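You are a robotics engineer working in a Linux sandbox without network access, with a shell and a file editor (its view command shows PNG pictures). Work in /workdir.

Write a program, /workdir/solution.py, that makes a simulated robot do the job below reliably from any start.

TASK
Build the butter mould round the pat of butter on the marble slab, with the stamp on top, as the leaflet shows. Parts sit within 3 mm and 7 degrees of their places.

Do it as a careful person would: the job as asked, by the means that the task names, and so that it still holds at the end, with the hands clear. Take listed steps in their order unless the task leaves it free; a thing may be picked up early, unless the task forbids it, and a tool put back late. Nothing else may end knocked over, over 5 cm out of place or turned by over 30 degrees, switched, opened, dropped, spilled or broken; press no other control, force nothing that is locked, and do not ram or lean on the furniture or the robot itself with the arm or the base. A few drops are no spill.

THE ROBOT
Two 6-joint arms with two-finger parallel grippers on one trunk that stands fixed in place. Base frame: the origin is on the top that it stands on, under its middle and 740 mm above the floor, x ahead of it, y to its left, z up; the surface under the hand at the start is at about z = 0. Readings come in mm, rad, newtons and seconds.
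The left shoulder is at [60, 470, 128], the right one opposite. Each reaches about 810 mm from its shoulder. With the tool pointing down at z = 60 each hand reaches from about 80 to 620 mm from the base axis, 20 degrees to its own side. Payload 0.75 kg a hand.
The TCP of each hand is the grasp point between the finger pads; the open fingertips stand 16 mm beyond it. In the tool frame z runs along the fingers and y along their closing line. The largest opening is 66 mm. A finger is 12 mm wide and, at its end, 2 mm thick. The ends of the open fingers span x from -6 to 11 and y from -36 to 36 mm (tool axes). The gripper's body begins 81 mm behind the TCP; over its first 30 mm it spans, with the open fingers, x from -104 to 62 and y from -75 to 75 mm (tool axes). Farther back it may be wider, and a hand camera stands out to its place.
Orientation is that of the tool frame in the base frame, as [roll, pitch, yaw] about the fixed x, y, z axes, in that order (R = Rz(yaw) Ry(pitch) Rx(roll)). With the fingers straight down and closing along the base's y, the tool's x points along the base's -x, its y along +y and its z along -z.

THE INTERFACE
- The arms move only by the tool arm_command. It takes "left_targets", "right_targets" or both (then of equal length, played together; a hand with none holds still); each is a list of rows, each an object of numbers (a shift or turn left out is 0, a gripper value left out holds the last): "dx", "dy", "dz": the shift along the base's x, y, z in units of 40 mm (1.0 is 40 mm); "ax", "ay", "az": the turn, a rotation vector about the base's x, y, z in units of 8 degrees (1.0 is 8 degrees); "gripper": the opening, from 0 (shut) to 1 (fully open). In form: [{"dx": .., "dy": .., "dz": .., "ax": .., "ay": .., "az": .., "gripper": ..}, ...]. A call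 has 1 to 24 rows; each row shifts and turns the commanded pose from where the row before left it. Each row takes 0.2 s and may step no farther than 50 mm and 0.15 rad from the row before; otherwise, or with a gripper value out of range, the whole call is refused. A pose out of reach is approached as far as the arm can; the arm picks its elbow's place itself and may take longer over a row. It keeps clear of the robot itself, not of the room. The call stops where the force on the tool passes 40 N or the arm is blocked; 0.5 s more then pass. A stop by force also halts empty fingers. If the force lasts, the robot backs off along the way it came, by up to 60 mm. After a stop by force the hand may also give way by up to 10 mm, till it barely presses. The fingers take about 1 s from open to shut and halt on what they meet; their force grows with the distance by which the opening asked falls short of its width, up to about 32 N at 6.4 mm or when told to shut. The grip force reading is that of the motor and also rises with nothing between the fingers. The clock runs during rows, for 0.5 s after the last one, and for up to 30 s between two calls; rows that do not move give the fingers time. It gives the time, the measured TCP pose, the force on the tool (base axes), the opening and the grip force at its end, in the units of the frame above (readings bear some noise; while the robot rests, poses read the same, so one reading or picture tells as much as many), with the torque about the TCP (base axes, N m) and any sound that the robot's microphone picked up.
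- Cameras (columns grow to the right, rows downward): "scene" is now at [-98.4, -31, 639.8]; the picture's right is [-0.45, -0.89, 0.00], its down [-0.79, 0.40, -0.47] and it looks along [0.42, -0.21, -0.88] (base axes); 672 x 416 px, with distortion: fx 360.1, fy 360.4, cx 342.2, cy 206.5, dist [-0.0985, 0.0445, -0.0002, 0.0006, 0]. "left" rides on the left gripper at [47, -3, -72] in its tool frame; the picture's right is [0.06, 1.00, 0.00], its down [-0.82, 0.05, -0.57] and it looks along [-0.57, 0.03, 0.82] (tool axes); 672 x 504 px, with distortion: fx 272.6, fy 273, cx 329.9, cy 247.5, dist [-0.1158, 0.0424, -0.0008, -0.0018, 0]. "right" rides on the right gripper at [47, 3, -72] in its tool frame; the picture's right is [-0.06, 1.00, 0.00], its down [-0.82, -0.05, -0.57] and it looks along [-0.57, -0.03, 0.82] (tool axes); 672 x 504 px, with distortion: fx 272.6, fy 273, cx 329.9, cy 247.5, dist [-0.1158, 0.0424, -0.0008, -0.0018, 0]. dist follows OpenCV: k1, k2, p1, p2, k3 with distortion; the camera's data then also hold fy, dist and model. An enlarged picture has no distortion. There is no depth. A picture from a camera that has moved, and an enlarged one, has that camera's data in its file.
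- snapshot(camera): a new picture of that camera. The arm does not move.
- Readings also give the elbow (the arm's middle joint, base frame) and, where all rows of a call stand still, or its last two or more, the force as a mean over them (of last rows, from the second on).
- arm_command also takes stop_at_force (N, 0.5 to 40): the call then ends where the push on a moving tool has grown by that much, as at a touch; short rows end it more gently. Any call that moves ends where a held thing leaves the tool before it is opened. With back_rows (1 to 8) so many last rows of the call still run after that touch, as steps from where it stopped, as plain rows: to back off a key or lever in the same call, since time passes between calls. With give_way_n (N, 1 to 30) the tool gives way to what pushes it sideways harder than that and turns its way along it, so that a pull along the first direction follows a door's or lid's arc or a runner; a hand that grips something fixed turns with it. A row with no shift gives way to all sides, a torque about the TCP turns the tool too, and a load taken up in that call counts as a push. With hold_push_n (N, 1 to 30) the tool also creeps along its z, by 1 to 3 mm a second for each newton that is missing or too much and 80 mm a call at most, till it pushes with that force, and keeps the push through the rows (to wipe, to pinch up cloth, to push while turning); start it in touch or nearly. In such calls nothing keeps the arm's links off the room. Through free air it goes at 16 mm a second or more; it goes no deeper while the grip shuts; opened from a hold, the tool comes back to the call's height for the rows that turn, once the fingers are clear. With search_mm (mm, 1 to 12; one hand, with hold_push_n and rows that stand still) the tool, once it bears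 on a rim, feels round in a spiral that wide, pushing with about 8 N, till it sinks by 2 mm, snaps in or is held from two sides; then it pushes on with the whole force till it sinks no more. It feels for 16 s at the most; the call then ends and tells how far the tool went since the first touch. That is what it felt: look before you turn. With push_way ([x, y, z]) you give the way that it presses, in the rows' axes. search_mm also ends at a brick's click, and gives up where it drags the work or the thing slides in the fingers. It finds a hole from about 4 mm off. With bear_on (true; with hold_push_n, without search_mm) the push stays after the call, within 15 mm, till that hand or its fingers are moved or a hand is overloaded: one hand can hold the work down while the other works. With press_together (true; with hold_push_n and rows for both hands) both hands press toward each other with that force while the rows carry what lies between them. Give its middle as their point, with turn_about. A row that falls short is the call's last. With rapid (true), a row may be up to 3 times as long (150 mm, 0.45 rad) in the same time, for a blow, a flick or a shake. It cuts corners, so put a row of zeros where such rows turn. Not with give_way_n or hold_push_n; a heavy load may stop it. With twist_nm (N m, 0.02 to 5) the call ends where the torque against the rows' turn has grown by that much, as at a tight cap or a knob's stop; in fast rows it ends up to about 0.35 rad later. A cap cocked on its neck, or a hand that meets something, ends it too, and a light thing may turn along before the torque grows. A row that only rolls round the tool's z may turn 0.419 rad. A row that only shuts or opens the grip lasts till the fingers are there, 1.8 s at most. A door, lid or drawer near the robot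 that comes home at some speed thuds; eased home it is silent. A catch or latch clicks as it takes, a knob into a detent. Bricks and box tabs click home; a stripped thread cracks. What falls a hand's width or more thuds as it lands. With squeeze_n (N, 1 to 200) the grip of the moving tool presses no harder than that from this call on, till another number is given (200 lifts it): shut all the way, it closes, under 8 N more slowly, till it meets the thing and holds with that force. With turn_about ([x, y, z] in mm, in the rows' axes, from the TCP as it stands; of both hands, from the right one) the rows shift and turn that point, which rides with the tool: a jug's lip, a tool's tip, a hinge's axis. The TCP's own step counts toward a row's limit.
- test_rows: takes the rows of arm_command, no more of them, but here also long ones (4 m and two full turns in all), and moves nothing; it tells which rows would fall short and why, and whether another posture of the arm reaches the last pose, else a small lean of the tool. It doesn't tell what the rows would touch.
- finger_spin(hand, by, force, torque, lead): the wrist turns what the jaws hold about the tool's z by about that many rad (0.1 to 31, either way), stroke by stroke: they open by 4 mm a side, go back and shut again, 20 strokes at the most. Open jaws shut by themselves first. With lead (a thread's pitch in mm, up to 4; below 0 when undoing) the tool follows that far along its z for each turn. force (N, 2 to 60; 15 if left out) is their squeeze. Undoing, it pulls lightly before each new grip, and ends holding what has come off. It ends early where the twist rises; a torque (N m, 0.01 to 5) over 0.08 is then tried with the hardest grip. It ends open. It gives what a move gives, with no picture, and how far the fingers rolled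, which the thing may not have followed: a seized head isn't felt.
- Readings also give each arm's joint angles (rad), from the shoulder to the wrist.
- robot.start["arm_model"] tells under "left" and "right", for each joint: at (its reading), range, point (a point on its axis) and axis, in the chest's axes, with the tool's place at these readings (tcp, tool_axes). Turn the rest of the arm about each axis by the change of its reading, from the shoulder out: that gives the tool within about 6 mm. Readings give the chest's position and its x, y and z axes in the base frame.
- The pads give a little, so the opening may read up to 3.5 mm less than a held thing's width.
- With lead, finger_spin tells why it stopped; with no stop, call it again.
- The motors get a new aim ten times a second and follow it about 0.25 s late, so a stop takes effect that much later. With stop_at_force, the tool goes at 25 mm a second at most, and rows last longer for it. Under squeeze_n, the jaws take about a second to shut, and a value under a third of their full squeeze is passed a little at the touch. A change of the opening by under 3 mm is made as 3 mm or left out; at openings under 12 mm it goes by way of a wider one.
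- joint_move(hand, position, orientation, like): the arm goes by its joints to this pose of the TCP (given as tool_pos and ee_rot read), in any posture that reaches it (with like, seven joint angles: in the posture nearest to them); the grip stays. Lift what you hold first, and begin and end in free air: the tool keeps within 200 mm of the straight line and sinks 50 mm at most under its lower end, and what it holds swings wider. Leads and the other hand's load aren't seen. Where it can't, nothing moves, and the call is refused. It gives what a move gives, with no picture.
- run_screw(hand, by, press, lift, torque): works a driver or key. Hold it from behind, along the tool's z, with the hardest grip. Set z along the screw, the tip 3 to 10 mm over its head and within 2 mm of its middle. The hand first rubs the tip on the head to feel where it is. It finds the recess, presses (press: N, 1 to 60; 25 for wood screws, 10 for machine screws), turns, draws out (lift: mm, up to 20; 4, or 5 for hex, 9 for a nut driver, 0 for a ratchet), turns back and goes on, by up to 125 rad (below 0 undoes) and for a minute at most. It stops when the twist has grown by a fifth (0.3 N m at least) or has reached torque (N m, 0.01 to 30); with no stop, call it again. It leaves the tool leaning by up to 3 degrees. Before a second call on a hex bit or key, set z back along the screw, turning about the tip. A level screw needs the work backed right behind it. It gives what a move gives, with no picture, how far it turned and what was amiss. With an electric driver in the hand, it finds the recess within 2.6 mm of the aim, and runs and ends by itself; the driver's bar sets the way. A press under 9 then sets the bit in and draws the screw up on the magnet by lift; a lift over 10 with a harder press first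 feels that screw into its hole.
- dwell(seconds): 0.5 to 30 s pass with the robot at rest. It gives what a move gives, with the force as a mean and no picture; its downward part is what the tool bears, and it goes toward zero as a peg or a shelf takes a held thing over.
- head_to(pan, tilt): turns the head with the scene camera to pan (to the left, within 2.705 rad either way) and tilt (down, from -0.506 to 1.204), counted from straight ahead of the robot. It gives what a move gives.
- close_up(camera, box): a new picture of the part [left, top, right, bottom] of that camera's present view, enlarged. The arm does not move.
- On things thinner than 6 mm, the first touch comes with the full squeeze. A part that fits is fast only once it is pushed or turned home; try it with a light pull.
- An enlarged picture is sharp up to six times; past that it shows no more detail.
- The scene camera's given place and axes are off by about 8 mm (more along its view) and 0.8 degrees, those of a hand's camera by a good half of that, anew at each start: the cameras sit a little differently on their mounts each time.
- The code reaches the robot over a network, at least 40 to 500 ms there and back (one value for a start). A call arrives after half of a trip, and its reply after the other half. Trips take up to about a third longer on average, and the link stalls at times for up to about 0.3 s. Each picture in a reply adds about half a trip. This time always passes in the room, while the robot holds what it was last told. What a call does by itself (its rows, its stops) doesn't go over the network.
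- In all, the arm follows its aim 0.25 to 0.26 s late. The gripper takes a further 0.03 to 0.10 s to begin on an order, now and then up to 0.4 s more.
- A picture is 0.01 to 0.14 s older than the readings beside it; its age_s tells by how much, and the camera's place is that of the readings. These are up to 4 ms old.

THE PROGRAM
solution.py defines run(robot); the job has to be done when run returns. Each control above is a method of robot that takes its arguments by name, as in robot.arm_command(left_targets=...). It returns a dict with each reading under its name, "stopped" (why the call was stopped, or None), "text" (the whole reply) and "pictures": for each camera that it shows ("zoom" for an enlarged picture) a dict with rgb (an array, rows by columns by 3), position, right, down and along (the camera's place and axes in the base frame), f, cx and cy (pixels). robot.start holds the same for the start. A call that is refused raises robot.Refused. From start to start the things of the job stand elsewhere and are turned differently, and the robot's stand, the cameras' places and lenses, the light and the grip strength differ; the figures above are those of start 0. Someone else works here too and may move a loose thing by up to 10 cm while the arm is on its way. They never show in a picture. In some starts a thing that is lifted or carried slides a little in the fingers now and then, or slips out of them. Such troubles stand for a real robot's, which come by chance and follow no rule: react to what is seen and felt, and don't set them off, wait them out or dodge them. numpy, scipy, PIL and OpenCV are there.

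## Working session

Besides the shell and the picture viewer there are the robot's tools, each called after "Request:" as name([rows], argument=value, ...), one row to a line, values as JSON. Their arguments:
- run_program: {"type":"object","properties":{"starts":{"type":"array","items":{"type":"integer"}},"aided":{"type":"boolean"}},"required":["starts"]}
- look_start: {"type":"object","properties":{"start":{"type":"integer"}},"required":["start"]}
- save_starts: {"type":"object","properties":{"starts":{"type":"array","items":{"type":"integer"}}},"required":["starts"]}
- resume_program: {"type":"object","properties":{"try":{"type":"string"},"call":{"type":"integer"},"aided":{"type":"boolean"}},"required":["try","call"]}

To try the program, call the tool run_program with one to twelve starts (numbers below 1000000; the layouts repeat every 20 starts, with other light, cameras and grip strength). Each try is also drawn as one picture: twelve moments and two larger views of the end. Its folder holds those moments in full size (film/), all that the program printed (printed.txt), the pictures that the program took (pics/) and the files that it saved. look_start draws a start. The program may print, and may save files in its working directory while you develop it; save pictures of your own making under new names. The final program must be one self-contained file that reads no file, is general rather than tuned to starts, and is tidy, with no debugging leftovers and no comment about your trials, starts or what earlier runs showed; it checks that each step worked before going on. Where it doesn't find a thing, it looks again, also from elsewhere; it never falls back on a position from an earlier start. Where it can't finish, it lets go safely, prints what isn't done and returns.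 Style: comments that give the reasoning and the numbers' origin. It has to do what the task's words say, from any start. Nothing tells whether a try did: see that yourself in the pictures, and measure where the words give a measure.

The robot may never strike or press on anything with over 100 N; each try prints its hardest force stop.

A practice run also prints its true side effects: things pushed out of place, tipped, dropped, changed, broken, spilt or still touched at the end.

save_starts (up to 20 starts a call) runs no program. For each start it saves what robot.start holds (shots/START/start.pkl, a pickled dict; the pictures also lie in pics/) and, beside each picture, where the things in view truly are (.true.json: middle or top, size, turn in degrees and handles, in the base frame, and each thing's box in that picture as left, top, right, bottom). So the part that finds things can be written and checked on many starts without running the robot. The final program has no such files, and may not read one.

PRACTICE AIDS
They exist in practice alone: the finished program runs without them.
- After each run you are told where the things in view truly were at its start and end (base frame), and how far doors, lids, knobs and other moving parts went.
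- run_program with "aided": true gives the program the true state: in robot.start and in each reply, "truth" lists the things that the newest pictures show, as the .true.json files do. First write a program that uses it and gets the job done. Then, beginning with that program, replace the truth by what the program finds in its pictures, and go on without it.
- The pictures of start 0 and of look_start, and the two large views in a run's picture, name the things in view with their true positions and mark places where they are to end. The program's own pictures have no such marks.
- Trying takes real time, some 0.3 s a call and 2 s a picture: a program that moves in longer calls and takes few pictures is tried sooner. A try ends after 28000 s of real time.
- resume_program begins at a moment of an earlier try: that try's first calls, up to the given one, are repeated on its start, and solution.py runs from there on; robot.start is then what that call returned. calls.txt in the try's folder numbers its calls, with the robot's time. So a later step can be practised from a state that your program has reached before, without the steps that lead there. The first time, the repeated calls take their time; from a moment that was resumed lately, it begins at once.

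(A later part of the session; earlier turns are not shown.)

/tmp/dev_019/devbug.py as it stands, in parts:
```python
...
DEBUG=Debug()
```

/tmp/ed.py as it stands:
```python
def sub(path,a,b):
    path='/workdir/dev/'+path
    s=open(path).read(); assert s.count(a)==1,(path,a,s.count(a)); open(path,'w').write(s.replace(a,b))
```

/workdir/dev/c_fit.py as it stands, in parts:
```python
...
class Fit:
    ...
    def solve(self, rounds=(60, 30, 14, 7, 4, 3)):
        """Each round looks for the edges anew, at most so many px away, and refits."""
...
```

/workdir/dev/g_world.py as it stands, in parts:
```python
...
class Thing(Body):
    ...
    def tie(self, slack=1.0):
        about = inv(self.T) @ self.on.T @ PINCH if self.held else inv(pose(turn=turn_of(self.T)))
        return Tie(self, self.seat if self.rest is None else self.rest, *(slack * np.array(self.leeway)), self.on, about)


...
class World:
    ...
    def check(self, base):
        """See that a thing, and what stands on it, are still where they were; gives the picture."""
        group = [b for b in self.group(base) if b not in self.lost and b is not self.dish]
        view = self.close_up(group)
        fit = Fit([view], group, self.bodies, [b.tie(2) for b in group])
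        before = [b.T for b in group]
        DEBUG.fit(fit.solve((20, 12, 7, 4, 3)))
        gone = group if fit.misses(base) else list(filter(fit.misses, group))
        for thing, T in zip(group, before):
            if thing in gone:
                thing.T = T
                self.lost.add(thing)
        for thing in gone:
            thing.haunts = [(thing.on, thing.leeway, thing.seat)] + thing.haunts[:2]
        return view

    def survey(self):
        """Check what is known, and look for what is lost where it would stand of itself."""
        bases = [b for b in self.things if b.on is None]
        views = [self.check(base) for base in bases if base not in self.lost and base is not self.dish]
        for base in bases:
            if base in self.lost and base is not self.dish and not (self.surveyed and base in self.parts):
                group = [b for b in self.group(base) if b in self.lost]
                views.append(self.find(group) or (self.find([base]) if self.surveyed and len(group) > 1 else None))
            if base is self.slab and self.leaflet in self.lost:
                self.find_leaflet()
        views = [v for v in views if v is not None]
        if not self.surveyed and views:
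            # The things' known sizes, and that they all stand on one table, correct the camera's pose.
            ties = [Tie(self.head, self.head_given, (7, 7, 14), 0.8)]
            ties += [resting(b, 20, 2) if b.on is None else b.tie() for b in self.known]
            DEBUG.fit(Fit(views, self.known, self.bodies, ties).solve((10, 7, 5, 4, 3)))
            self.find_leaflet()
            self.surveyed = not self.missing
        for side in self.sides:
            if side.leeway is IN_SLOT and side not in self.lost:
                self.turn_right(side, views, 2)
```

```bash
cd /workdir; cat dev/c_fit.py dev/e_find.py
```

```text
from b_shapes import *
# ======================================================================
# Measuring poses: the edges of the shapes are fitted to the pictures
# ======================================================================


class Body:
    """Something rigid at the pose T.  With a parent it rides on that, at the pose 'mount' in it."""

    held = False

    def __init__(self, name, shape=None, T=None, parent=None, mount=None):
        self.name, self.shape, self.parent, self.mount = name, shape, parent, mount
        self.T = np.eye(4) if T is None else T

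    @property
    def place(self):
        return self.T if self.parent is None else self.parent.place @ self.mount

    @property
    def root(self):
        return self if self.parent is None else self.parent.root


class View:
    """One picture, and the body that stands for its camera (x right, y down, z along)."""

    def __init__(self, picture, camera):
        self.camera = camera
        self.rgb = np.asarray(picture["rgb"], np.float32)
        self.focal = np.array([picture["f"], picture.get("fy", picture["f"])], float)
        self.centre = np.array([picture["cx"], picture["cy"]], float)
        self.dist = np.array(picture.get("dist", np.zeros(5)), float)

    def shrunk(self, step):
        """The same view with fewer pixels, by this factor each way."""
        h, w = (n // step for n in self.rgb.shape[:2])
        rgb = cv2.resize(self.rgb[:h * step, :w * step], (w, h), interpolation=cv2.INTER_AREA)
        (f, fy), (cx, cy) = self.focal / step, (self.centre + 0.5) / step - 0.5
        return View(dict(rgb=rgb, f=f, fy=fy, cx=cx, cy=cy, dist=self.dist), self.camera)

    def project(self, points):
        p = apply(inv(self.camera.place), points)
        xy = p[..., :2] / np.maximum(p[..., 2:], 1.0)
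        x, y = np.clip(xy[..., 0], -3, 3), np.clip(xy[..., 1], -3, 3)
        k1, k2, p1, p2, k3 = self.dist
        r2 = x * x + y * y
        k = 1 + r2 * (k1 + r2 * (k2 + r2 * k3))
        bent = np.stack([x * k + 2 * p1 * x * y + p2 * (r2 + 2 * x * x),
                         y * k + p1 * (r2 + 2 * y * y) + 2 * p2 * x * y], -1)
        return bent * self.focal + self.centre

    def rays(self, pixels):
        K = np.array([[self.focal[0], 0, self.centre[0]], [0, self.focal[1], self.centre[1]], [0, 0, 1]])
        xy = cv2.undistortPoints(np.asarray(pixels, float).reshape(-1, 1, 2), K, self.dist)[:, 0]
        return unit(np.c_[xy, np.ones(len(xy))] @ self.camera.place[:3, :3].T)

    def on_level(self, pixels, z):
        """Where the rays through these pixels meet the level z."""
        eye, d = self.camera.place[:3, 3], self.rays(pixels)
        return eye + d * ((z - eye[2]) / np.minimum(d[:, 2], -0.02))[:, None]

    def inside(self, pixels, margin=0):
        size = np.array(self.rgb.shape[1::-1]) - 1
        return np.all((pixels >= margin) & (pixels <= size - margin), -1)

    def colours(self, pixels):
        pixels = np.asarray(pixels, np.float32)
        return cv2.remap(self.rgb, pixels[..., 0], pixels[..., 1], cv2.INTER_LINEAR,
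                         borderMode=cv2.BORDER_REPLICATE)


def tint(rgb):
    """Two colour ratios and, with less weight because shade changes it, the brightness; all as logs."""
    v = np.log(np.maximum(rgb, 0) + 6.0)
    return np.stack([v[..., 0] - v[..., 1], v[..., 1] - v[..., 2], 0.3 * v[..., 1]], -1)


def cast(eye, rays, bodies):
    """What each ray meets first: its distance, its colour, and which body (-1: the table)."""
    depth = np.where(rays[:, 2] < -1e-3, -eye[2] / np.minimum(rays[:, 2], -1e-3), 1e5)
    colour, who = np.full(len(rays), TABLE), np.full(len(rays), -1)
    for k, body in enumerate(bodies):
        shape, back = body.shape, inv(body.place)
        o, d = apply(back, eye), rays @ back[:3, :3].T
        near = np.flatnonzero(np.linalg.norm(np.cross(d, shape.middle - o), axis=1) < shape.radius)
        if not len(near):
            continue
        slope = d[near] @ shape.planes[:, :3].T
        slope[np.abs(slope) < 1e-9] = 1e-9
        t = -(shape.planes[:, :3] @ o + shape.planes[:, 3]) / slope
        enter = np.maximum.reduceat(np.where(slope < 0, t, -1e9), shape.firsts, axis=1)
        leave = np.minimum.reduceat(np.where(slope > 0, t, 1e9), shape.firsts, axis=1)
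        enter[(enter > leave) | (enter < 8)] = 1e9      # a camera doesn't see its own housing
        hit = enter.min(1) < depth[near]
        depth[near[hit]], who[near[hit]] = enter.min(1)[hit], k
        colour[near[hit]] = np.array([s.colour for s in shape.solids])[enter.argmin(1)[hit]]
    return depth, colour, who


def outline_points(shape, eye, which, along):
    """Where the edges 'which' appear from the eye (in the shape's frame), and their outward way."""
    E = shape.edges[which]
    a, b, n1, n2, radius = E[:, :3], E[:, 3:6], E[:, 6:9], E[:, 9:12], E[:, 12:13]
    core = a + (b - a) * along[:, None] - radius * (n1 + n2)
    way = unit(b - a)
    out = unit(np.cross(way, core - eye))
    marked = E[:, 13] > 0
    # Outward is away from the solid; on a marked edge it is where the second face looks.
    out *= np.sign(np.sum(out * np.where(marked[:, None], n2, n1 + n2), 1))[:, None]
    point = core + radius * out
    faces = (np.sum(n1 * (eye - point), 1) > 0).astype(int) + (np.sum(n2 * (eye - point), 1) > 0)
    return point, way, out, marked | (faces == 1)


def expected_edges(view, body, bodies, spacing=7.0):
    """Points on the body's edges that should show in this view, and the change of tint across each."""
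    shape, T, eye = body.shape, body.place, view.camera.place[:3, 3]
    which, along = [], []
    for k, e in enumerate(shape.edges):
        marks = np.linspace(0, 1, 17)
        px = view.project(apply(T, e[:3] + np.outer(marks, e[3:6] - e[:3])))
        run = np.r_[0, np.cumsum(np.minimum(np.linalg.norm(np.diff(px, axis=0), axis=1), 80))]
        n = int(np.clip(run[-1] / spacing, 2, 60))
        along.append(np.interp((np.arange(n) + 0.5) / n * run[-1], run, marks))
        which.append(np.full(n, k))
    if not which:
        return None
    which, along = np.concatenate(which), np.concatenate(along)
    local, way, out, shows = outline_points(shape, apply(inv(T), eye), which, along)
    point, way, out = apply(T, local), way @ T[:3, :3].T, out @ T[:3, :3].T
    px = view.project(point)
    ahead = (point - eye) @ view.camera.place[:3, 2]
    keep = shows & view.inside(px, 5) & (ahead > 15)
    keep &= np.abs(np.sum(way * unit(point - eye), 1)) < 0.96       # not seen end-on
    if not keep.any():
        return None
    which, local, point, way, out, px, ahead = (v[keep] for v in (which, local, point, way, out, px, ahead))
    # One ray just inside the edge and one just outside tell what hides it and what lies behind it.
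    mm_per_px = ahead / view.focal[0]
    reach = (0.45 * shape.edges[which, 12] + np.maximum(0.6, 2 * mm_per_px))[:, None]
    depth, colour, who = (v.reshape(2, -1) for v in cast(
        eye, unit(np.vstack([point - reach * out, point + reach * out]) - eye), bodies))
    own = np.linalg.norm(point - eye, axis=1)
    change = TINTS[colour[1]] - TINTS[colour[0]]
    if shape.colour == ROBOT:       # a finger is darker than whatever lies behind it, of whatever colour
        change[:, :2] = 0
    keep = (who[0] == bodies.index(body)) & (colour[0] == shape.colour) & (depth[1] > own - 3 - 2 * reach[:, 0])
    keep &= (np.linalg.norm(change, axis=1) > 0.13) & ((colour[1] != ROBOT) | (shape.colour == ROBOT))
    if shape.colour == STAMP and body.held:     # on its way in, the boards' edges would pass for its plate's
        keep &= (local[:, 2] > 20) | ~np.isin(colour[1], (WOOD, BUTTER))
    if not keep.any():
        return None
    tangent = unit(view.project(point + 0.3 * way) - px)
    normal = tangent[:, ::-1] * (1, -1)
    normal *= np.sign(np.sum(normal * (view.project(point + 0.3 * out) - px), 1))[:, None]
    crack = (colour[1] != TABLE) & (shape.colour == WOOD)      # may border on a dark gap in the mould
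    found = dict(which=which, local=local, px=px, normal=normal, change=change, crack=crack, scale=mm_per_px)
    return {name: v[keep] for name, v in found.items()}


def find_edges(view, marks, reach):
    """Look across each expected edge, up to reach px, for the expected change of tint.

    Gives how far off it lies (px, outward) and whether there is one.
    """
    n, margin = len(marks["px"]), 6
    steps = np.arange(-int(reach.max()) - margin, int(reach.max()) + margin + 1)
    line = marks["px"][:, None] + steps[None, :, None] * marks["normal"][:, None]
    tangent = marks["normal"][:, None, ::-1] * (1, -1)
    profile = sum(view.colours(line + s * tangent) for s in (-2.4, -1.2, 0, 1.2, 2.4)) / 5
    slope = np.linalg.norm(gaussian_filter1d(profile, 0.9, axis=1, order=1), axis=2)
    tints = tint(gaussian_filter1d(profile, 0.7, axis=1))
    change = np.roll(tints, -3, 1) - np.roll(tints, 3, 1)
    change[..., :2] *= marks["change"][:, :2].any()
    crack = marks["crack"][:, None] & (change[..., 2] < -0.22)
    # Where the two colours differ enough, the far side may also lie in shade, down to a third of its light.
    coloured = np.linalg.norm(marks["change"][:, :2], axis=1, keepdims=True) > 0.15
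    change[..., 2] -= coloured * np.clip(change[..., 2] - marks["change"][:, 2:], -0.35, 0)
    size = np.linalg.norm(marks["change"], axis=1)[:, None]
    match = np.sum(change * marks["change"][:, None], 2) / size
    agree = match / np.maximum(np.linalg.norm(change, axis=2), 1e-6)
    peak = (slope >= np.roll(slope, 1, 1)) & (slope > np.roll(slope, -1, 1)) & (slope > 2.5)
    peak &= (np.abs(steps) <= reach[:, None]) & view.inside(line, 2)
    likeness = np.where((match > 0.35 * size) & (agree > 0.6), np.minimum(match / size, 1.2) * agree ** 2, 0)
    score = peak * np.maximum(likeness, 0.4 * crack) * np.sqrt(slope) * np.exp(-0.5 * (steps / reach[:, None]) ** 2)
    at = np.clip(score.argmax(1), 1, len(steps) - 2)
    before, top, after = (slope[np.arange(n), at + k] for k in (-1, 0, 1))
    fine = 0.5 * (before - after) / np.minimum(before - 2 * top + after, -1e-6)
    return steps[at] + np.clip(fine, -0.5, 0.5), score.max(1) > 0


class Tie:
    """What is known beforehand: 'body' lies at T (in 'base', if given), give or take shift and turn.

    The leeway counts along the axes of the frame 'about' of the body (its own if left out).
    """

    def __init__(self, body, T, shift, turn, base=None, about=None):
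        self.body, self.T, self.base = body, T.copy(), base
        self.about = np.eye(4) if about is None else about
        self.leeway = np.r_[np.ones(3) * shift, np.ones(3) * turn * DEG]

    def error(self):
        wanted = self.T if self.base is None else self.base.place @ self.T
        return offset(wanted @ self.about, self.body.place @ self.about) / self.leeway


def twist_map(T):
    """How a small step of a frame (in its own axes) shows in the frame that lies at T in it."""
    R, t = T[:3, :3].T, T[:3, 3]
    return np.block([[R, R @ np.cross(np.eye(3), t).T], [np.zeros((3, 3)), R]])


class Fit:
    """Least squares over the poses of all tied bodies, from the edges of 'targets' in the views."""

    EDGE_MM, EDGE_PX = 0.08, 0.3        # scatter of one edge point: the shape's, and the picture's

    def __init__(self, views, targets, bodies, ties):
        self.views, self.targets, self.bodies, self.ties = views, targets, bodies, ties
        self.free = list(dict.fromkeys(t.body for t in ties))
        self.size = 6 * len(self.free)
        self.seen = []

    def columns(self, body):
        k = self.free.index(body)
        return slice(6 * k, 6 * k + 6)

    def tie_terms(self):
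        H, g = np.zeros((self.size, self.size)), np.zeros(self.size)
        for tie in self.ties:
            J = np.zeros((6, self.size))
            J[:, self.columns(tie.body)] = twist_map(tie.about)
            if tie.base is not None and tie.base.root in self.free:
                root = tie.base.root
                J[:, self.columns(root)] -= twist_map(inv(root.T) @ tie.body.T @ tie.about)
            J /= tie.leeway[:, None]
            H += J.T @ J
            g -= J.T @ tie.error()
        return H, g

    def edge_terms(self, view, body, marks):
        """How far each expected edge point now lies from where it was expected, and its derivatives."""
        point = apply(body.place, marks["local"])
        px = view.project(point)
        grad = np.stack([np.sum((view.project(point + 0.05 * e) - px) * marks["normal"], 1) / 0.05
                         for e in np.eye(3)], 1)
        J = np.zeros((len(px), self.size))
        for root, sign in ((body.root, 1), (view.camera.root, -1)):
            if root in self.free:
                local = grad @ root.T[:3, :3]
                J[:, self.columns(root)] += sign * np.c_[local, np.cross(apply(inv(root.T), point), local)]
        return np.sum((px - marks["px"]) * marks["normal"], 1), J

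    def solve(self, rounds=(60, 30, 14, 7, 4, 3)):
        """Each round looks for the edges anew, at most so many px away, and refits."""
        doubt = np.linalg.inv(self.tie_terms()[0])
        for limit in rounds:
            self.seen = []
            for view, body in itertools.product(self.views, self.targets):
                marks = expected_edges(view, body, self.bodies)
                if marks is not None:
                    J = self.edge_terms(view, body, marks)[1]
                    spread = np.sqrt(np.maximum(np.sum(J @ doubt * J, 1), 0))
                    marks["reach"] = np.clip(2.5 * spread + 2, 3, limit)
                    marks["off"], marks["found"] = find_edges(view, marks, marks["reach"])
                    self.seen.append((view, body, marks))
            for strict in (0.6, 0.35, 0.2, 0.12):       # stray points count less and less
                H, g = self.tie_terms()
                for view, body, marks in self.seen:
                    moved, J = self.edge_terms(view, body, marks)
                    marks["left"] = marks["off"] - moved
                    sigma = np.hypot(self.EDGE_PX, self.EDGE_MM / marks["scale"])
                    width = np.maximum(1.5 * sigma, strict * marks["reach"])
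                    # Points on one edge share their errors, so a long edge counts as about 8 points.
                    share = np.minimum(1, 8 / np.bincount(marks["which"])[marks["which"]])
                    w = share * marks["found"] / (1 + (marks["left"] / width) ** 2) ** 2 * (1.5 / width) ** 2
                    H += J.T * w @ J
                    g += J.T @ (w * marks["left"])
                step = np.linalg.solve(H, g)
                for body in self.free:
                    d = step[self.columns(body)]
                    body.T = body.T @ pose(d[:3], d[3:])
        self.doubt = np.linalg.inv(H)
        return self

    def support(self, body, view=None, slack=0.35):
        """How many of the body's expected edge points lie within slack mm, and how many were expected."""
        good = total = 0
        for v, b, marks in self.seen:
            if b is body and view in (None, v):
                close = np.abs(marks["left"]) < np.maximum(1.2, slack / marks["scale"])
                good, total = good + np.sum(marks["found"] & close), total + len(close)
        return int(good), total

    def merit(self, body):
        good, total = self.support(body, None, 0.5)
        return good - 0.5 * (total - good)

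    def shows(self, body, share=0.5, slack=0.5, view=None):
        good, total = self.support(body, view, slack)
        return good >= max(10, share * total)

    def misses(self, body, share=0.35, view=None):
        """The body should be well in view, but isn't where it was."""
        good, total = self.support(body, view, 0.7)
        return total >= 25 and good < share * total
from d_kin import *
# ======================================================================
# Finding things in a whole picture
# ======================================================================
BLUE, PALE, DARK, BROWN, YELLOW = range(5)
FAMILY = np.array([BLUE, PALE, DARK, BROWN, BROWN, YELLOW, DARK, DARK, PALE, PALE])     # of each material
WORK_AREA = np.array([(-120, -480), (600, 480)])        # x and y, from and to: where the hands can work


def in_work_area(points):
    return np.all((points[..., :2] > WORK_AREA[0]) & (points[..., :2] < WORK_AREA[1]), -1)


def colour_families(view):
    """One mask for each family of colours.  The table is the bluest large area and gives the reference."""
    tints = tint(cv2.GaussianBlur(view.rgb, (0, 0), 0.6))
    warmth = tints[..., 0] + tints[..., 1]
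    tints = tints - np.median(tints[warmth < np.percentile(warmth, 15)], 0)
    shades = np.vstack([TINTS, (0.0, 0.0, -0.13), (0.46, 0.55, -0.25)])       # and table and wood in shadow
    family = np.r_[FAMILY, BLUE, BROWN][np.linalg.norm(tints[:, :, None] - shades, axis=3).argmin(2)]
    return [(family == k).astype(np.float32) for k in range(5)]


def pattern(view, pieces, T):
    """The picture that a group of (shape, pose) pieces at T would make: its corner, and its families."""
    eye = view.camera.place[:3, 3]
    order = sorted(pieces[1:], key=lambda p: -np.linalg.norm(apply(T @ p[1], p[0].middle) - eye))
    hulls = [(view.project(apply(T @ at, s.corners)), FAMILY[s.colour])
             for shape, at in pieces[:1] + order for s in shape.solids]
    everything = np.vstack([h for h, _ in hulls])
    corner = np.floor(everything.min(0)).astype(int) - 5
    canvas = np.full((np.ceil(everything.max(0)).astype(int) + 6 - corner)[::-1], 255, np.uint8)
    for points, family in hulls:
        hull = cv2.convexHull(np.round((points - corner - 0.5) * 16).astype(np.int32))
        cv2.fillConvexPoly(canvas, hull, int(family), cv2.LINE_8, 4)
    return corner, canvas


def match_around(view, masks, pieces, family, spot, yaws, radius):
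    """The best (score, pose) for each yaw within radius px of a spot on the table; 1 is a perfect match.

    Matching colours count for a pose, and the main family running on beyond the outline against it.
    """
    pad, out = 400, []
    centre = view.project([*spot, 0])
    for yaw in yaws:
        corner, canvas = pattern(view, pieces, flat(*spot, 0, yaw))
        ring = (cv2.dilate(np.uint8(canvas != 255), np.ones((7, 7))) > 0) & (canvas == 255)
        (x, y), (h, w) = corner + pad - radius, canvas.shape
        if min(x, y) < 0 or y + h + 2 * radius > masks[0].shape[0] or x + w + 2 * radius > masks[0].shape[1]:
            continue
        families, score = [k for k in np.unique(canvas) if k != 255], 0
        for k in families:
            weight = (canvas == k) / np.sum(canvas == k)
            weight = weight * (1 if len(families) == 1 else 0.7 if k == family else 0.3 / (len(families) - 1))
            if k == family and BLUE not in families:
                weight = weight - 0.6 * ring / ring.sum()
            score = score + cv2.matchTemplate(masks[k][y:y + h + 2 * radius, x:x + w + 2 * radius],
                                              weight.astype(np.float32), cv2.TM_CCORR)
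        _, best, _, at = cv2.minMaxLoc(score)
        there = view.on_level([centre + np.array(at) - radius], 0)[0]
        if in_work_area(there):
            out.append((best, flat(*there, yaw)))
    return out


def candidates(view, masks, pieces, family, yaws, keep=4):
    """The likeliest poses on the table of a group of pieces, best first, as (score, pose)."""
    area = min(np.sum(pattern(view, pieces, flat(300, 0, 0, yaw))[1] == family) for yaw in (0, np.pi / 2))
    # Seeds: a grid of spots round which there is enough of the right colour.
    window = int(1.5 * np.sqrt(area)) + 24
    amount = cv2.boxFilter(masks[family], -1, (window, window), normalize=False)
    spots = np.array(list(itertools.product(*(np.arange(a, b, 70) for a, b in WORK_AREA.T))), float)
    height = np.mean([apply(at, shape.middle)[2] for shape, at in pieces])
    px = view.project(np.c_[spots, np.full(len(spots), height)])
    padded = [np.pad(m, 400) for m in masks]
    found = []
    for spot, p in zip(spots, px):
        if view.inside(p) and amount[int(p[1]), int(p[0])] > 0.25 * area:
            radius = int(42 * view.focal[0] / np.linalg.norm(np.r_[spot, 0] - view.camera.place[:3, 3]))
            found += sorted(match_around(view, padded, pieces, family, spot, yaws, radius), key=lambda c: -c[0])[:2]
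    best = []
    for _, T in sorted(found, key=lambda c: -c[0]):
        if len(best) < keep and all(np.linalg.norm(offset(T, other) * (1, 1, 1, 0, 0, 60)) > 30 for _, other in best):
            finer = yaw_of(T) + np.arange(-8, 9, 2) * DEG
            best.append(max(match_around(view, padded, pieces, family, T[:2, 3], finer, 8) or [(0, T)],
                            key=lambda c: c[0]))
    return sorted(best, key=lambda c: -c[0])


def unexplained(view, family, bodies):
    """For each pixel, how it speaks for a missing part of this colour being there.

    It is 1 where the colour shows and no known thing accounts for it, and -1 where it doesn't show;
    less than that where a tall thing might hide the part.
    """
    h, w = view.rgb.shape[:2]
    eye, rays = view.camera.place[:3, 3], view.rays(np.stack(np.meshgrid(np.arange(w), np.arange(h)), -1))
    depth, colour, _ = cast(eye, rays, bodies)
    met = eye + rays * depth[:, None]
    counts = (FAMILY[colour] != family) & ~np.isin(colour, (PAPER, ROBOT)) & in_work_area(met)
    shows = colour_families(view)[family].ravel() > 0
    return np.float32(counts * np.where(shows, 1, np.where(met[:, 2] > 26, -0.3, -1))).reshape(h, w)


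def stray_spots(view, shape, bodies):
    """Where the view shows most of a part's colour that no known thing accounts for; up to three places."""
    evidence = np.float32(unexplained(view, FAMILY[shape.colour], bodies) > 0)
    evidence = cv2.morphologyEx(evidence, cv2.MORPH_OPEN, np.ones((3, 3)))
    spots, px_per_mm = [], view.focal[0] / view.camera.place[2, 3]
    for _ in range(3):
        _, most, _, at = cv2.minMaxLoc(cv2.GaussianBlur(evidence, (0, 0), 20 * px_per_mm))
        if most > 0.1:
            spots.append(view.on_level([at], 20)[0])
            cv2.circle(evidence, at, int(shape.radius * px_per_mm), 0, -1)
    return spots


def stray_poses(view, shape, bodies, spot):
    """Up to four unlike poses in which a part near this spot could make the outline that shows.

    Its silhouettes in all attitudes, 15 degrees apart, are laid over the picture; the best are then
    fitted by their edges, which also gives the distance.
    """
    small = view.shrunk(3)
    evidence, found = np.pad(unexplained(small, FAMILY[shape.colour], bodies), 60), []
    half = np.arange(-90, 90, 15) * DEG
    for angles in itertools.product(2 * np.r_[half, half + 7.5 * DEG] if shape is STAMP_SHAPE else half, half, half):
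        T = pose(turn=Rotation.from_euler("xyz", angles).as_rotvec()) @ pose(-shape.middle)
        height = 8 - apply(T, shape.corners)[:, 2].min()
        T = flat(*spot[:2], height) @ T
        corner, canvas = pattern(small, [(shape, np.eye(4))], T)
        if np.all(canvas.shape < np.array(evidence.shape)):
            _, score, _, at = cv2.minMaxLoc(cv2.matchTemplate(evidence, np.float32(canvas != 255), cv2.TM_CCORR))
            there = small.on_level([small.project([*spot[:2], height]) + at - 60 - corner], height)[0]
            found.append((score, flat(*there[:2] - spot[:2]) @ T))
    poses, best = [], []
    for _, T in sorted(found, key=lambda c: -c[0])[:40]:
        body = Body("stray", shape, T)
        tie = Tie(body, T, (8, 8, 20), 10, about=pose(shape.middle) @ inv(pose(turn=turn_of(T))))
        fit = Fit([view], [body], bodies + [body], [tie]).solve((30, 22, 15, 10, 6, 4, 3))
        poses.append((fit.merit(body), body.T))
    for merit, T in sorted(poses, key=lambda p: -p[0]):
        outlines = [np.sort(apply(P, shape.solids[0].corners), 0) for P in [T] + best]
        if merit > 0 and all(np.abs(outlines[0] - other).max() > 6 for other in outlines[1:]):
            best.append(T)
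    return best[:4]


def half_turns(shape):
    """The four poses in which a box has the same outline."""
    return [pose(shape.middle, np.pi * axis) @ pose(-shape.middle) for axis in np.vstack([np.zeros(3), np.eye(3)])]


def marks_shown(view, T, bodies):
    """How much the view speaks for a long side's marks being where they would be with the side at T."""
    points, eye = apply(T, SIDE_MARKS[:, :3]), view.camera.place[:3, 3]
    across, face = unit(SIDE_MARKS[:, 3:6]) @ T[:3, :3].T, SIDE_MARKS[:, 6:] @ T[:3, :3].T
    rays = unit(points - eye)
    px = view.project(points[:, None] + np.arange(-2.4, 2.5, 0.4)[:, None] * across[:, None])
    open_to_view = (np.sum(rays * face, 1) < -0.2) & view.inside(px, 2).all(1)
    open_to_view &= cast(eye, rays, bodies)[0] > np.linalg.norm(points - eye, axis=1) - 3
    light = np.log(view.colours(px)[..., 0] + 6)
    step = np.abs(light[:, 2:] - light[:, :-2]).max(1)      # the wood's grain alone makes less than 0.06
    return float(np.sum(open_to_view * (np.minimum(step, 0.18) - 0.07)))


def align(view, hand, things, riding, step=6, reach=16):
    """Turn the hand about its camera till the things' colours fall on those of its picture.

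    This takes out the errors that are too large for the edges; 'riding' is what moves with the hand.
    """
    h, w = (n // step for n in view.rgb.shape[:2])
    grid = np.stack(np.meshgrid(np.arange(-reach, w + reach), np.arange(-reach, h + reach)), -1)
    pixels, eye, start = (grid + 0.5) * step - 0.5, view.camera.place[:3, 3], hand.T
    own = (cast(eye, view.rays(pixels), riding)[2] >= 0).reshape(grid.shape[:2])[reach:-reach, reach:-reach]
    free = 1 - cv2.dilate(np.uint8(own), np.ones((3, 3)))
    masks = [cv2.resize(m, (w, h), interpolation=cv2.INTER_AREA) * free for m in colour_families(view)]
    about, tried = view.camera.mount, []
    for roll in np.array([0, -3, 3, -6, 6]) * DEG:
        hand.T = start @ about @ flat(0, 0, 0, roll) @ inv(about)
        family = FAMILY[cast(eye, view.rays(pixels), things)[1]].reshape(grid.shape[:2])
        score = sum(cv2.matchTemplate(np.float32(family == k), masks[k], cv2.TM_CCORR) for k in range(5))
        _, best, _, at = cv2.minMaxLoc(score)
        right, down = (np.array(at) - reach) * step / view.focal
        tried.append((best, hand.T @ about @ pose(turn=(-0.85 * down, 0.85 * right, 0)) @ inv(about)))
    hand.T = max(tried, key=lambda t: t[0])[1]


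HALF_TURN, FULL_TURN = np.arange(0, 180, 10) * DEG, np.arange(0, 360, 10) * DEG
# The leaflet is known by the foot of its card, with table before and beside it.
LEAFLET_FOOT = Shape([box(span(450), (-112, -60), (0, 0.1), TABLE),
                      Solid([(x, y, z + dz) for x in span(420) for y, z in ((-96.5, 0), (-80.5, 30)) for dz in (0, 0.1)],
                            PAPER)])
```

```bash
cd /workdir; cat /tmp/t5.py /tmp/score.py /tmp/snap.py /tmp/ed.py; ls runs | tail -30; df -h /workdir | tail -1
```

```text
import sys; sys.path.insert(0,'/workdir/dev')
from i_job import *
import pickle,json,time
from dbg import SH
DEBUG.out='/tmp/dump'
class R: pass
def job(s):
    r=R(); r.start=pickle.load(open(f'/workdir/shots/{s}/start.pkl','rb')); jb=Job(r); w=jb.world
    tr={}
    for c in('scene','left','right'):
        j=json.load(open(f'/workdir/shots/{s}/pics/000_{c}.true.json'))
        for t in (j if isinstance(j,list) else j['things']): tr[(t['name'],round(t['centre'][0]))]=t
    for t in tr.values():
        if t['name'] not in SH: continue
        b=next(b for b in w.things+[w.leaflet] if b.shape is SH[t['name']] and b in w.lost)
        b.T=flat(*t['centre'][:2],t['foot_top_z'][0],t['yaw']*DEG); w.lost.discard(b)
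    return jb
def play(j,n=14,until=None):
    out=[]
    for k in range(n):
        st=j.to_do()
        if not st or (until and until(st)): break
        p=j.choose(st)
        if p is None: out.append('NONE'); break
        z=(p.thing.T@p.grip)[2,2]; z2=(p.goal@p.grip)[2,2]
        out.append(f'{p.thing.name.split()[-1][:3]}:{p.arm.name[0]}{np.arccos(-z)/DEG:2.0f}/{p.cost:4.1f}'+('' if p.direct else f' VIA w{p.hold.width:.0f} {np.arccos(-z2)/DEG:.0f} {p.goal[:2,3].round()}'+('' if p.goal[2,2]>.9 else 'END')))
        p.thing.T=p.goal
    return out
if __name__=='__main__':
  for s in map(int,sys.argv[1:] or range(20)):
    j=job(s); t0=time.time()
    print(s,*play(j),len(j.world.lost),round(time.time()-t0,1))
"""last true pose of each part against its place; and the troubles in the log"""
import sys,re,glob; sys.path.insert(0,'/workdir/dev')
from a_geom import *
from rec import load
NOM={'butter':(0,0,42),'stamp':(0,0,88),'side+':(0,30.5,45),'side-':(0,-30.5,45),'end+':(45,0,57),'end-':(-45,0,57)}
for d in sorted(glob.glob(f'/workdir/runs/{sys.argv[1]}_*')):
    L=load(d+'/rec.pkl'); S=None; last={}
    for i,(n,k,r) in enumerate(L):
        tr=r.get('truth') or []
        for t in tr:
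            if 'slab' in t['name']: S=flat(*t['centre'][:2],0,t['yaw']*DEG); sy=t['yaw']
        for t in tr:
            if S is None or not any(w in t['name'] for w in ('mould','pat of','stamp')): continue
            p=apply(inv(S),t['centre'])
            if np.abs(p[:2]).max()>70: continue
            key=t['name'].split()[-1]+('' if 'butter' in t['name'] else '+-'[int(p[1 if 'side' in t['name'] else 0]<0)])
            last[key]=(np.linalg.norm(p-NOM[key]),abs((t['yaw']-sy+90)%180-90),t['tilt'])
    log=open(d+'/log.txt').read()
    print(d.split('/')[-1],len(L),' '.join(f'{k}:{last[k][0]:.1f}/{max(last[k][1:]):.0f}' if k in last else k+':-' for k in NOM),'again',log.count('AGAIN'),'absent',log.count('ABSENT'),'setb',log.count('SETBACK'))
"""replay a run and pickle the Job at a call; or load such a pickle"""
import sys,pickle,os; sys.path.insert(0,'/workdir/dev')
import i_job
from i_job import *
from rec import *
def consts():
    out={}
    for k,v in vars(i_job).items():
        if k.isupper() and k!='DEBUG' and not isinstance(v,(int,float)):
            out[k]=v
            if isinstance(v,dict): out.update({f'{k}.{i}':x for i,x in enumerate(v.values())})
    return out
def save(obj,path,robot):
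    ids={id(v):k for k,v in consts().items()}; ids[id(robot)]='robot'
    class P(pickle.Pickler):
        def persistent_id(s,o): return ids.get(id(o))
    P(open(path,'wb')).dump(obj)
def restore(path,robot=None):
    c=consts(); c['robot']=robot
    class U(pickle.Unpickler):
        def persistent_load(s,k): return c[k]
    return U(open(path,'rb')).load()
def replay(run,stop=None,out='/tmp/rep'):
    os.makedirs(out,exist_ok=True); DEBUG.out=out; DEBUG.f=None; DEBUG.save=False
    R=DEBUG.robot=Replay(f'/workdir/runs/{run}/rec.pkl',stop); jobs=[]; init=Job.__init__
    def hook(s,r): init(s,r); jobs.append(s)
    Job.__init__=hook
    try: i_job.run(R)
    except End as e: print(run,e)
    Job.__init__=init
    return jobs[0],R
if __name__=='__main__':
    j,R=replay(sys.argv[1],int(sys.argv[2]),'/tmp/rep_'+sys.argv[1]); save(j.world,f'/tmp/snap_{sys.argv[1]}_{sys.argv[2]}.pkl',R)
def sub(path,a,b):
    path='/workdir/dev/'+path
    s=open(path).read(); assert s.count(a)==1,(path,a,s.count(a)); open(path,'w').write(s.replace(a,b))
011_start3
012_start3
013_start3
014_start3
015_start12
015_start3
015_start5
016_start12
016_start3
016_start5
017_start10
017_start12
017_start16
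017_start8
018_start10
018_start12
018_start16
018_start8
019_start0
019_start1
019_start11
019_start13
019_start14
019_start2
019_start3
019_start4
019_start5
019_start6
019_start7
019_start9
/dev/vda        252G  9.7G   72G  12% /
```

```bash
cd /workdir; cat > /tmp/e1.py <<'EOF'
import sys; sys.path.insert(0,'/tmp')
from ed import sub
sub('g_world.py','''        fit = Fit([view], group, self.bodies, [b.tie(2) for b in group])
        before = [b.T for b in group]
        DEBUG.fit(fit.solve((20, 12, 7, 4, 3)))
''','''        before = [b.T for b in group]
        fit = Fit([view], group, self.bodies, [b.tie(2) for b in group]).solve((20, 12, 7, 4, 3))
        DEBUG.fit(fit)
''')
sub('g_world.py','''            DEBUG.fit(Fit(views, self.known, self.bodies, ties).solve((10, 7, 5, 4, 3)))
''','''            Fit(views, self.known, self.bodies, ties).solve((10, 7, 5, 4, 3))
''')
EOF
python3 /tmp/e1.py
cat > dev/header.txt <<'EOF'
"""Build the butter mould round the pat on the marble slab, with the stamp on top.

The leaflet's order: the pat in the middle of the slab; the two long sides into the grooves, notches
inward; the two short ends down the notches; the stamp, knob up, onto the pat.

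The arms' readings are millimetres and degrees off, and the parts fit within a millimetre, so the work is
done by sight: models of the things and of the fingers are fitted to the head's and the hand's pictures
together, and each move is measured again.  Whatever doesn't go as meant raises a Setback; the robot then
looks the table over and goes on from what it finds.  The sizes of the things were measured in pictures.
"""
EOF
cat > dev/build.py <<'EOF'
"""Concatenate the modules into one file, without the development lines."""
import re,glob,sys,ast
out=open('/workdir/dev/header.txt').read()
for k,f in enumerate(sorted(glob.glob('/workdir/dev/[a-i]_*.py'))):
    lines=[l for l in open(f).read().split('\n') if not re.match(r'from ([a-i]_\w+|devbug) import',l) and not l.strip().startswith('DEBUG.')]
    out+=('\n\n\n' if k else '')+'\n'.join(lines).strip('\n')
out+='\n'
assert 'DEBUG' not in out
ast.parse(out)
open(sys.argv[1] if len(sys.argv)>1 else '/workdir/final.py','w').write(out)
print(out.count('\n'),'lines; longest',max(map(len,out.split('\n'))))
EOF
cp solution.py dev/stub.py
python3 dev/build.py; python3 -m pyflakes final.py 2>&1 | head
```

```text
2050 lines; longest 128
python3.13: No module named pyflakes
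```

Request:
run_program(starts=[3,6,9,15], aided=true)

```text
start 3: the program ran to its end; ended at 884 s after 537 calls; force stops 0; side effects: none; picture: runs/020_start3/film.png
truly, at the start (base frame, mm): grooved marble slab middle [219.0, 13.0, 12.0], turned -84.0 degrees; long mould side middle [354.0, -116.0, 39.0], turned -59.0 degrees; short mould end middle [177.0, 226.0, 41.0], turned -79.0 degrees; long mould side middle [402.0, -87.0, 39.0], turned -59.0 degrees; short mould end middle [187.0, 173.0, 41.0], turned -79.0 degrees; pat of butter middle [373.0, 209.0, 22.0], turned -105.0 degrees; butter stamp middle [155.0, -205.0, 28.0], turned 103.0 degrees; long slotted block middle [378.0, -101.0, 10.0], turned -59.0 degrees; butter dish middle [373.0, 209.0, 6.0], turned -109.0 degrees; leaflet middle [585.0, -35.0, 133.0], turned -98.0 degrees; small slotted block middle [182.0, 200.0, 10.0], turned -79.0 degrees
truly, at the end (base frame, mm): grooved marble slab middle [220.0, 12.0, 12.0], turned -84.0 degrees; long mould side middle [250.0, 15.0, 45.0], turned 96.0 degrees; short mould end middle [215.0, 57.0, 57.0], turned -85.0 degrees; long mould side middle [189.0, 10.0, 45.0], turned -84.0 degrees; short mould end middle [225.0, -32.0, 57.0], turned 95.0 degrees; pat of butter middle [220.0, 11.0, 42.0], turned -84.0 degrees; butter stamp middle [220.0, 13.0, 88.0], turned 95.0 degrees; butter dish middle [362.0, 215.0, 6.0], turned -109.0 degrees; small slotted block middle [181.0, 202.0, 10.0], turned -79.0 degrees; long slotted block middle [378.0, -101.0, 10.0], turned -59.0 degrees
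Looking again: the short end does not go all the way down
Looking again: the short end does not go all the way down
Looking again: not seen where expected: short end
Looking again: not seen where expected: short end
Looking again: not seen where expected: short end
Looking again: the short end does not get to where it should
Looking again: not seen where expected: stamp
The mould is built.
1242.0862097740173

start 6: the program ran to its end; ended at 224 s after 223 calls; force stops 0; side effects: none; picture: runs/020_start6/film.png
truly, at the start (base frame, mm): grooved marble slab middle [207.0, -8.0, 12.0], turned -81.0 degrees; long mould side middle [245.0, -209.0, 39.0], turned -106.0 degrees; short mould end middle [41.0, 157.0, 41.0], turned -108.0 degrees; long mould side middle [298.0, -224.0, 39.0], turned -106.0 degrees; short mould end middle [24.0, 105.0, 41.0], turned -108.0 degrees; pat of butter middle [248.0, 203.0, 22.0], turned -104.0 degrees; butter stamp middle [30.0, -119.0, 28.0], turned 176.0 degrees; leaflet middle [467.0, -92.0, 133.0], turned -92.0 degrees; butter dish middle [248.0, 203.0, 6.0], turned -108.0 degrees; long slotted block middle [272.0, -217.0, 10.0], turned -106.0 degrees; small slotted block middle [32.0, 131.0, 10.0], turned -108.0 degrees
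truly, at the end (base frame, mm): grooved marble slab middle [207.0, -8.0, 12.0], turned -81.0 degrees; long mould side middle [157.0, -177.0, 6.0], turned -102.0 degrees; short mould end middle [41.0, 157.0, 41.0], turned -108.0 degrees; long mould side middle [177.0, -14.0, 45.0], turned -81.0 degrees; short mould end middle [24.0, 105.0, 41.0], turned -108.0 degrees; pat of butter middle [207.0, -6.0, 42.0], turned -80.0 degrees; butter stamp middle [30.0, -119.0, 28.0], turned 176.0 degrees; long slotted block middle [271.0, -217.0, 10.0], turned -106.0 degrees; butter dish middle [248.0, 203.0, 6.0], turned -108.0 degrees; leaflet middle [467.0, -92.0, 133.0], turned -92.0 degrees; small slotted block middle [32.0, 131.0, 10.0], turned -108.0 degrees
Looking again: the right arm stopped: stopped in row 9 (right hand): the held thing left the tool; the commanded pose is now the measured one
Looking again: no arm can bring the long side
Looking again: no arm can bring the long side
Looking again: no arm can bring the long side
Looking again: no arm can bring the long side
Looking again: no arm can bring the long side
Looking again: no arm can bring the long side
Looking again: no arm can bring the long side
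Looking again: no arm can bring the long side
Looking again: no arm can bring the long side
Looking again: no arm can bring the long side
Looking again: no arm can bring the long side
Looking again: no arm can bring the long side
Looking again: no arm can bring the long side
Looking again: no arm can bring the long side
Looking again: no arm can bring the long side
Not finished.  Not in place: long side, short end, short end, stamp
341.0820891857147

start 9: the program ran to its end; ended at 717 s after 536 calls; force stops 0; side effects: none; picture: runs/020_start9/film.png
truly, at the start (base frame, mm): grooved marble slab middle [332.0, -47.0, 12.0], turned -20.0 degrees; long mould side middle [345.0, -236.0, 39.0], turned -84.0 degrees; short mould end middle [300.0, 178.0, 41.0], turned -103.0 degrees; long mould side middle [401.0, -230.0, 39.0], turned -84.0 degrees; short mould end middle [288.0, 125.0, 41.0], turned -103.0 degrees; pat of butter middle [444.0, 134.0, 22.0], turned -85.0 degrees; butter stamp middle [89.0, -240.0, 28.0], turned -20.0 degrees; small slotted block middle [294.0, 152.0, 10.0], turned -103.0 degrees; butter dish middle [444.0, 134.0, 6.0], turned -89.0 degrees; long slotted block middle [373.0, -233.0, 10.0], turned -84.0 degrees; leaflet middle [638.0, 9.0, 133.0], turned -85.0 degrees
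truly, at the end (base frame, mm): grooved marble slab middle [332.0, -47.0, 12.0], turned -20.0 degrees; long mould side middle [322.0, -76.0, 45.0], turned -20.0 degrees; short mould end middle [289.0, -31.0, 57.0], turned -19.0 degrees; long mould side middle [342.0, -18.0, 45.0], turned 160.0 degrees; short mould end middle [374.0, -61.0, 57.0], turned 161.0 degrees; pat of butter middle [330.0, -49.0, 42.0], turned -20.0 degrees; butter stamp middle [333.0, -46.0, 88.0], turned 160.0 degrees; long slotted block middle [371.0, -234.0, 10.0], turned -84.0 degrees; small slotted block middle [294.0, 153.0, 10.0], turned -103.0 degrees; butter dish middle [444.0, 134.0, 6.0], turned -89.0 degrees
Looking again: not seen where expected: stamp
Looking again: not seen where expected: stamp
Looking again: not seen where expected: stamp
Looking again: not seen where expected: stamp
Looking again: not seen where expected: stamp
Looking again: not seen where expected: stamp
Looking again: not seen where expected: stamp
Looking again: not seen where expected: stamp
Looking again: not seen where expected: stamp
Looking again: not seen where expected: stamp
Looking again: not seen where expected: stamp
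Looking again: not seen where expected: stamp
Looking again: not seen where expected: stamp
Looking again: not seen where expected: stamp
Looking again: not seen where expected: stamp
Not finished.  Not in place: stamp
1022.5074474811554

start 15: the program ran to its end; ended at 541 s after 445 calls; force stops 0; side effects: none; picture: runs/020_start15/film.png
truly, at the start (base frame, mm): grooved marble slab middle [276.0, -65.0, 12.0], turned -88.0 degrees; long mould side middle [351.0, -301.0, 39.0], turned -67.0 degrees; short mould end middle [261.0, 133.0, 41.0], turned -109.0 degrees; long mould side middle [402.0, -279.0, 39.0], turned -67.0 degrees; short mould end middle [243.0, 81.0, 41.0], turned -109.0 degrees; pat of butter middle [413.0, 182.0, 22.0], turned -65.0 degrees; butter stamp middle [137.0, -189.0, 28.0], turned -24.0 degrees; small slotted block middle [252.0, 107.0, 10.0], turned -109.0 degrees; butter dish middle [413.0, 182.0, 6.0], turned -69.0 degrees; long slotted block middle [376.0, -290.0, 10.0], turned -67.0 degrees; leaflet middle [612.0, -139.0, 133.0], turned -96.0 degrees
truly, at the end (base frame, mm): grooved marble slab middle [274.0, -64.0, 12.0], turned -89.0 degrees; long mould side middle [244.0, -63.0, 45.0], turned -89.0 degrees; short mould end middle [276.0, -108.0, 57.0], turned 90.0 degrees; long mould side middle [305.0, -63.0, 45.0], turned 91.0 degrees; short mould end middle [274.0, -18.0, 57.0], turned 91.0 degrees; pat of butter middle [274.0, -64.0, 42.0], turned -89.0 degrees; butter stamp middle [275.0, -64.0, 88.0], turned -90.0 degrees; long slotted block middle [373.0, -292.0, 10.0], turned -67.0 degrees; butter dish middle [413.0, 182.0, 6.0], turned -69.0 degrees; small slotted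 block middle [252.0, 107.0, 10.0], turned -109.0 degrees; leaflet middle [612.0, -139.0, 133.0], turned -96.0 degrees
Looking again: the short end does not go all the way down
Looking again: the short end does not go all the way down
The mould is built.
849.1597743034363
```

```bash
cd /workdir; grep -n "marks\|PLAN\|PUT\|SETBACK\|AGAIN\|seat\|entry" runs/020_start15/log.txt | cut -c1-200
```

```text
19:[15] marks [-2.63  5.72]
20:[15] marks [-2.79  5.72]
21:[15] PLAN pat of butter left 1.1 True 45 [282.82 -65.89  24.  ] 
34:[30] PLAN pat of butter left 0.9 True 45 [282.82 -65.89  24.  ] held
73:[78] PUT pat of butter [ 0.08  0.75  0.31  0.09 -0.14 -0.06] pat [ 0.08  0.75 24.31]
74:[78] PLAN long side right 0.3 True 11 [252.29 -66.46  14.03] 
88:[94] PLAN long side right 0.3 True 11 [252.54 -66.51  14.04] held
102:[107] entry 2 [-3.87 -0.25 11.22 10.77  5.63  0.38] past [-4.6  -0.04] depth 6.0 [0. 0. 0.]
104:[110] entry 3 [ 0.69 -0.46 11.87  0.68  7.69  0.11] past [0.02 0.07] depth 6.8 [0. 0. 0.]
107:[113] entry 4 [ 0.72 -0.58  3.57  0.2   1.71  0.03] past [-0.05  0.28] depth 4.5 [0. 0. 0.]
109:[116] seat -1.5 [ 0.19 -0.4   0.34  0.47 -0.04 -0.04] [-1.  -3.6  1.9] 9.9
111:[121] PUT long side [ 1.07  0.22  0.15  0.12 -0.14 -0.23] pat [-0.33  0.98 24.22]
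112:[121] PLAN long side right 0.4 True 11 [313.16 -65.25  14.1 ] 
125:[137] PLAN long side right 0.4 True 11 [313.   -65.27  14.1 ] held
139:[151] entry 2 [ 4.08  0.93 11.97 11.77 -5.74  0.44] past [-4.95 -0.38] depth 5.5 [0. 0. 0.]
142:[155] entry 3 [-0.86  0.92 13.43  0.17 -6.33  0.41] past [-0.17 -0.77] depth 3.6 [0. 0. 0.]
144:[158] entry 4 [-0.86 -1.15  5.63 -2.29 -1.59  0.09] past [-0.01  0.75] depth 2.4 [0. 0. 0.]
147:[161] seat -1.5 [-0.12  0.07  0.89  0.96 -0.32  0.01] [-1.9 -3.  -1.1] 9.9
150:[166] PUT long side [-0.96  0.18 -0.14  0.12 -0.04 -0.01] pat [-0.18  0.32 23.94]
151:[166] PLAN short end left 0.7 True 8 [281.67 -20.98  24.13] 
165:[182] PLAN short end left 0.6 True 8 [281.73 -20.9   24.13] held
175:[193] entry 2 [ 1.4   2.09 54.26 -7.37 -0.55 -0.01] past [0.   1.23] depth 1.4 [0. 0. 0.]
178:[196] entry 2 [ 0.2  -2.32 52.67 -8.49 -0.61 -0.13] past [ 0.   -2.91] depth 3.5 [ 0.   -2.25  0.  ]
180:[199] entry 2 [-0.12 -0.48 51.74 -7.82 -0.29 -0.78] past [ 0.   -0.99] depth 4.1 [0.   0.25 0.  ]
183:[202] entry 3 [ 0.22 -0.12 43.94 -1.49 -0.08 -0.1 ] past [ 0.  -0.7] depth 7.3 [0.   0.12 0.  ]
187:[205] seat 25 [-1.02 -4.82 27.47 -2.72 -0.86  0.02] [  3.6 -10.9   2.1] 6.7
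190:[208] seat -1 [-0.11 -4.14  5.22 -0.93 -1.14 -0.69] [ 2.8 -8.1 -1.4] 6.7
192:[211] seat -4 [-0.03 -5.56  3.29 -2.14 -1.07 -0.73] [  2.7 -10.2   2. ] 6.7
194:[214] seat -7 [ 0.78 -4.86  2.48 -0.6  -1.09 -1.19] [ 1.5 -8.7  4.6] 6.7
195:[214] SETBACK the short end does not go all the way down
202:[223] PLAN short end left 0.6 True 8 [281.67 -20.53  24.12] held
212:[234] entry 2 [ 0.73 -0.08 55.77 -7.88 -0.28 -0.17] past [ 0.   -1.13] depth 0.1 [0. 0. 0.]
215:[237] entry 2 [-0.26  0.48 50.59 -8.02 -0.1  -0.69] past [0.   0.15] depth 5.3 [ 0.    0.82 -1.  ]
217:[240] entry 3 [ 0.02 -0.8  45.43 -0.54 -0.43  0.11] past [-0.   -1.54] depth 6.3 [ 0.    0.41 -0.  ]
221:[243] seat 25 [-1.53 -3.55 27.14 -1.31 -0.54 -0.3 ] [  4.6 -10.4   1.7] 6.7
224:[246] seat -1 [-0.27 -2.17  6.22 -0.97 -1.11  2.17] [ 1.5 -6.5 12.2] 6.7
226:[249] seat -4 [ 1.14 -3.94  4.89 -2.03 -1.3  -0.13] [  3.5 -10.2   1.1] 7.0
228:[252] seat -7 [ 0.91 -3.9   1.94 -0.73 -1.57 -0.66] [  3.6 -11.2   3.2] 7.0
229:[252] SETBACK the short end does not go all the way down
236:[261] PLAN short end left 0.8 False 8 [140. 120.   0.] held
252:[277] PLAN short end left 0.7 True 8 [280.87 -19.74  24.09] 
265:[292] PLAN short end left 0.6 True 8 [281.37 -19.44  24.07] held
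276:[303] entry 2 [-0.32  0.49 52.11 -7.77  0.68 -0.44] past [-0.   -0.06] depth 3.7 [0. 0. 0.]
279:[306] entry 3 [ 0.08 -1.27 43.2  -1.   -0.14 -0.05] past [ 0.   -1.92] depth 8.3 [0. 0. 0.]
282:[309] seat 25 [-0.14 -5.38 27.97 -2.96 -0.52 -0.18] [ 2.2 -7.2  1.8] 6.7
286:[312] seat -1 [-0.61 -3.64  3.98 -0.47 -0.9   0.62] [ 2.3 -7.4 -0.3] 6.7
288:[315] seat -4 [-0.04 -3.89  1.6  -0.71 -0.97 -0.53] [  2.8 -10.7   2.6] 6.7
290:[318] seat -7 [ 0.48 -3.43  1.5   0.04 -1.22 -0.62] [ 2.6 -8.4  5. ] 6.7
292:[323] PUT short end [-0.57 -0.    0.   -0.22 -0.05 -0.12] pat [-0.26  0.24 23.79]
293:[323] PLAN short end right 1.2 True 8 [ 281.72 -109.42   24.09] 
309:[342] PLAN short end right 0.5 True 8 [ 281.02 -109.25   24.09] held
321:[353] entry 2 [-1.04  1.76 53.06 -8.19  0.28 -0.01] past [-0.   1.1] depth 3.0 [0. 0. 0.]
323:[356] entry 2 [-1.78  0.56 54.79 -8.1   0.42 -0.17] past [-0.   -0.36] depth 1.2 [ 0.   -2.08  0.  ]
325:[359] entry 2 [-1.36 -0.03 53.14 -7.52  0.36  0.32] past [-0.   -0.73] depth 2.5 [ 0.   -2.26 -1.  ]
327:[362] entry 3 [-0.61  0.61 48.64 -0.35  0.28  0.12] past [-0.   -0.17] depth 3.2 [ 0.   -1.13 -0.  ]
330:[365] seat 25 [ 0.07  0.64 25.55  0.05 -0.14  0.13] [-0.8  0.8  2.5] 6.7
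334:[368] seat -1 [-0.15  0.13  0.51  0.08  0.07 -0.  ] [0.5 0.8 5.1] 6.7
336:[373] PUT short end [-0.74  0.99 -0.32  0.15 -0.26  0.27] pat [-0.08  0.79 24.28]
337:[373] PLAN stamp right 0.3 True 27 [281.4  -64.34  60.12] 
356:[395] PLAN stamp right 0.2 True 27 [282.08 -64.68  60.12] held
372:[411] entry 2 [-0.67  0.02 27.59  0.12  5.52 -0.23] past [-1.25 -0.  ] depth 6.3 [0. 0. 0.]
374:[414] entry 3 [-0.61 -0.15 23.39  0.07  2.04  0.07] past [-1.35 -0.  ] depth 5.2 [0. 0. 0.]
383:[424] entry 2 [ 0.05 -0.92 15.7  -5.28  0.   -0.17] past [ 0.  -1.8] depth 2.5 [0. 0. 0.]
386:[427] entry 3 [ 0.82  2.2   9.05 -1.07  0.73 -0.33] past [0.   1.34] depth 6.0 [0. 0. 0.]
393:[435] PUT stamp [ 0.68 -1.63  3.99 -2.29 -0.8   0.4 ] pat [-0.29 -0.01 24.  ]
394:[435] PLAN stamp right 0.2 True 27 [281.42 -64.39  60.15] 
```

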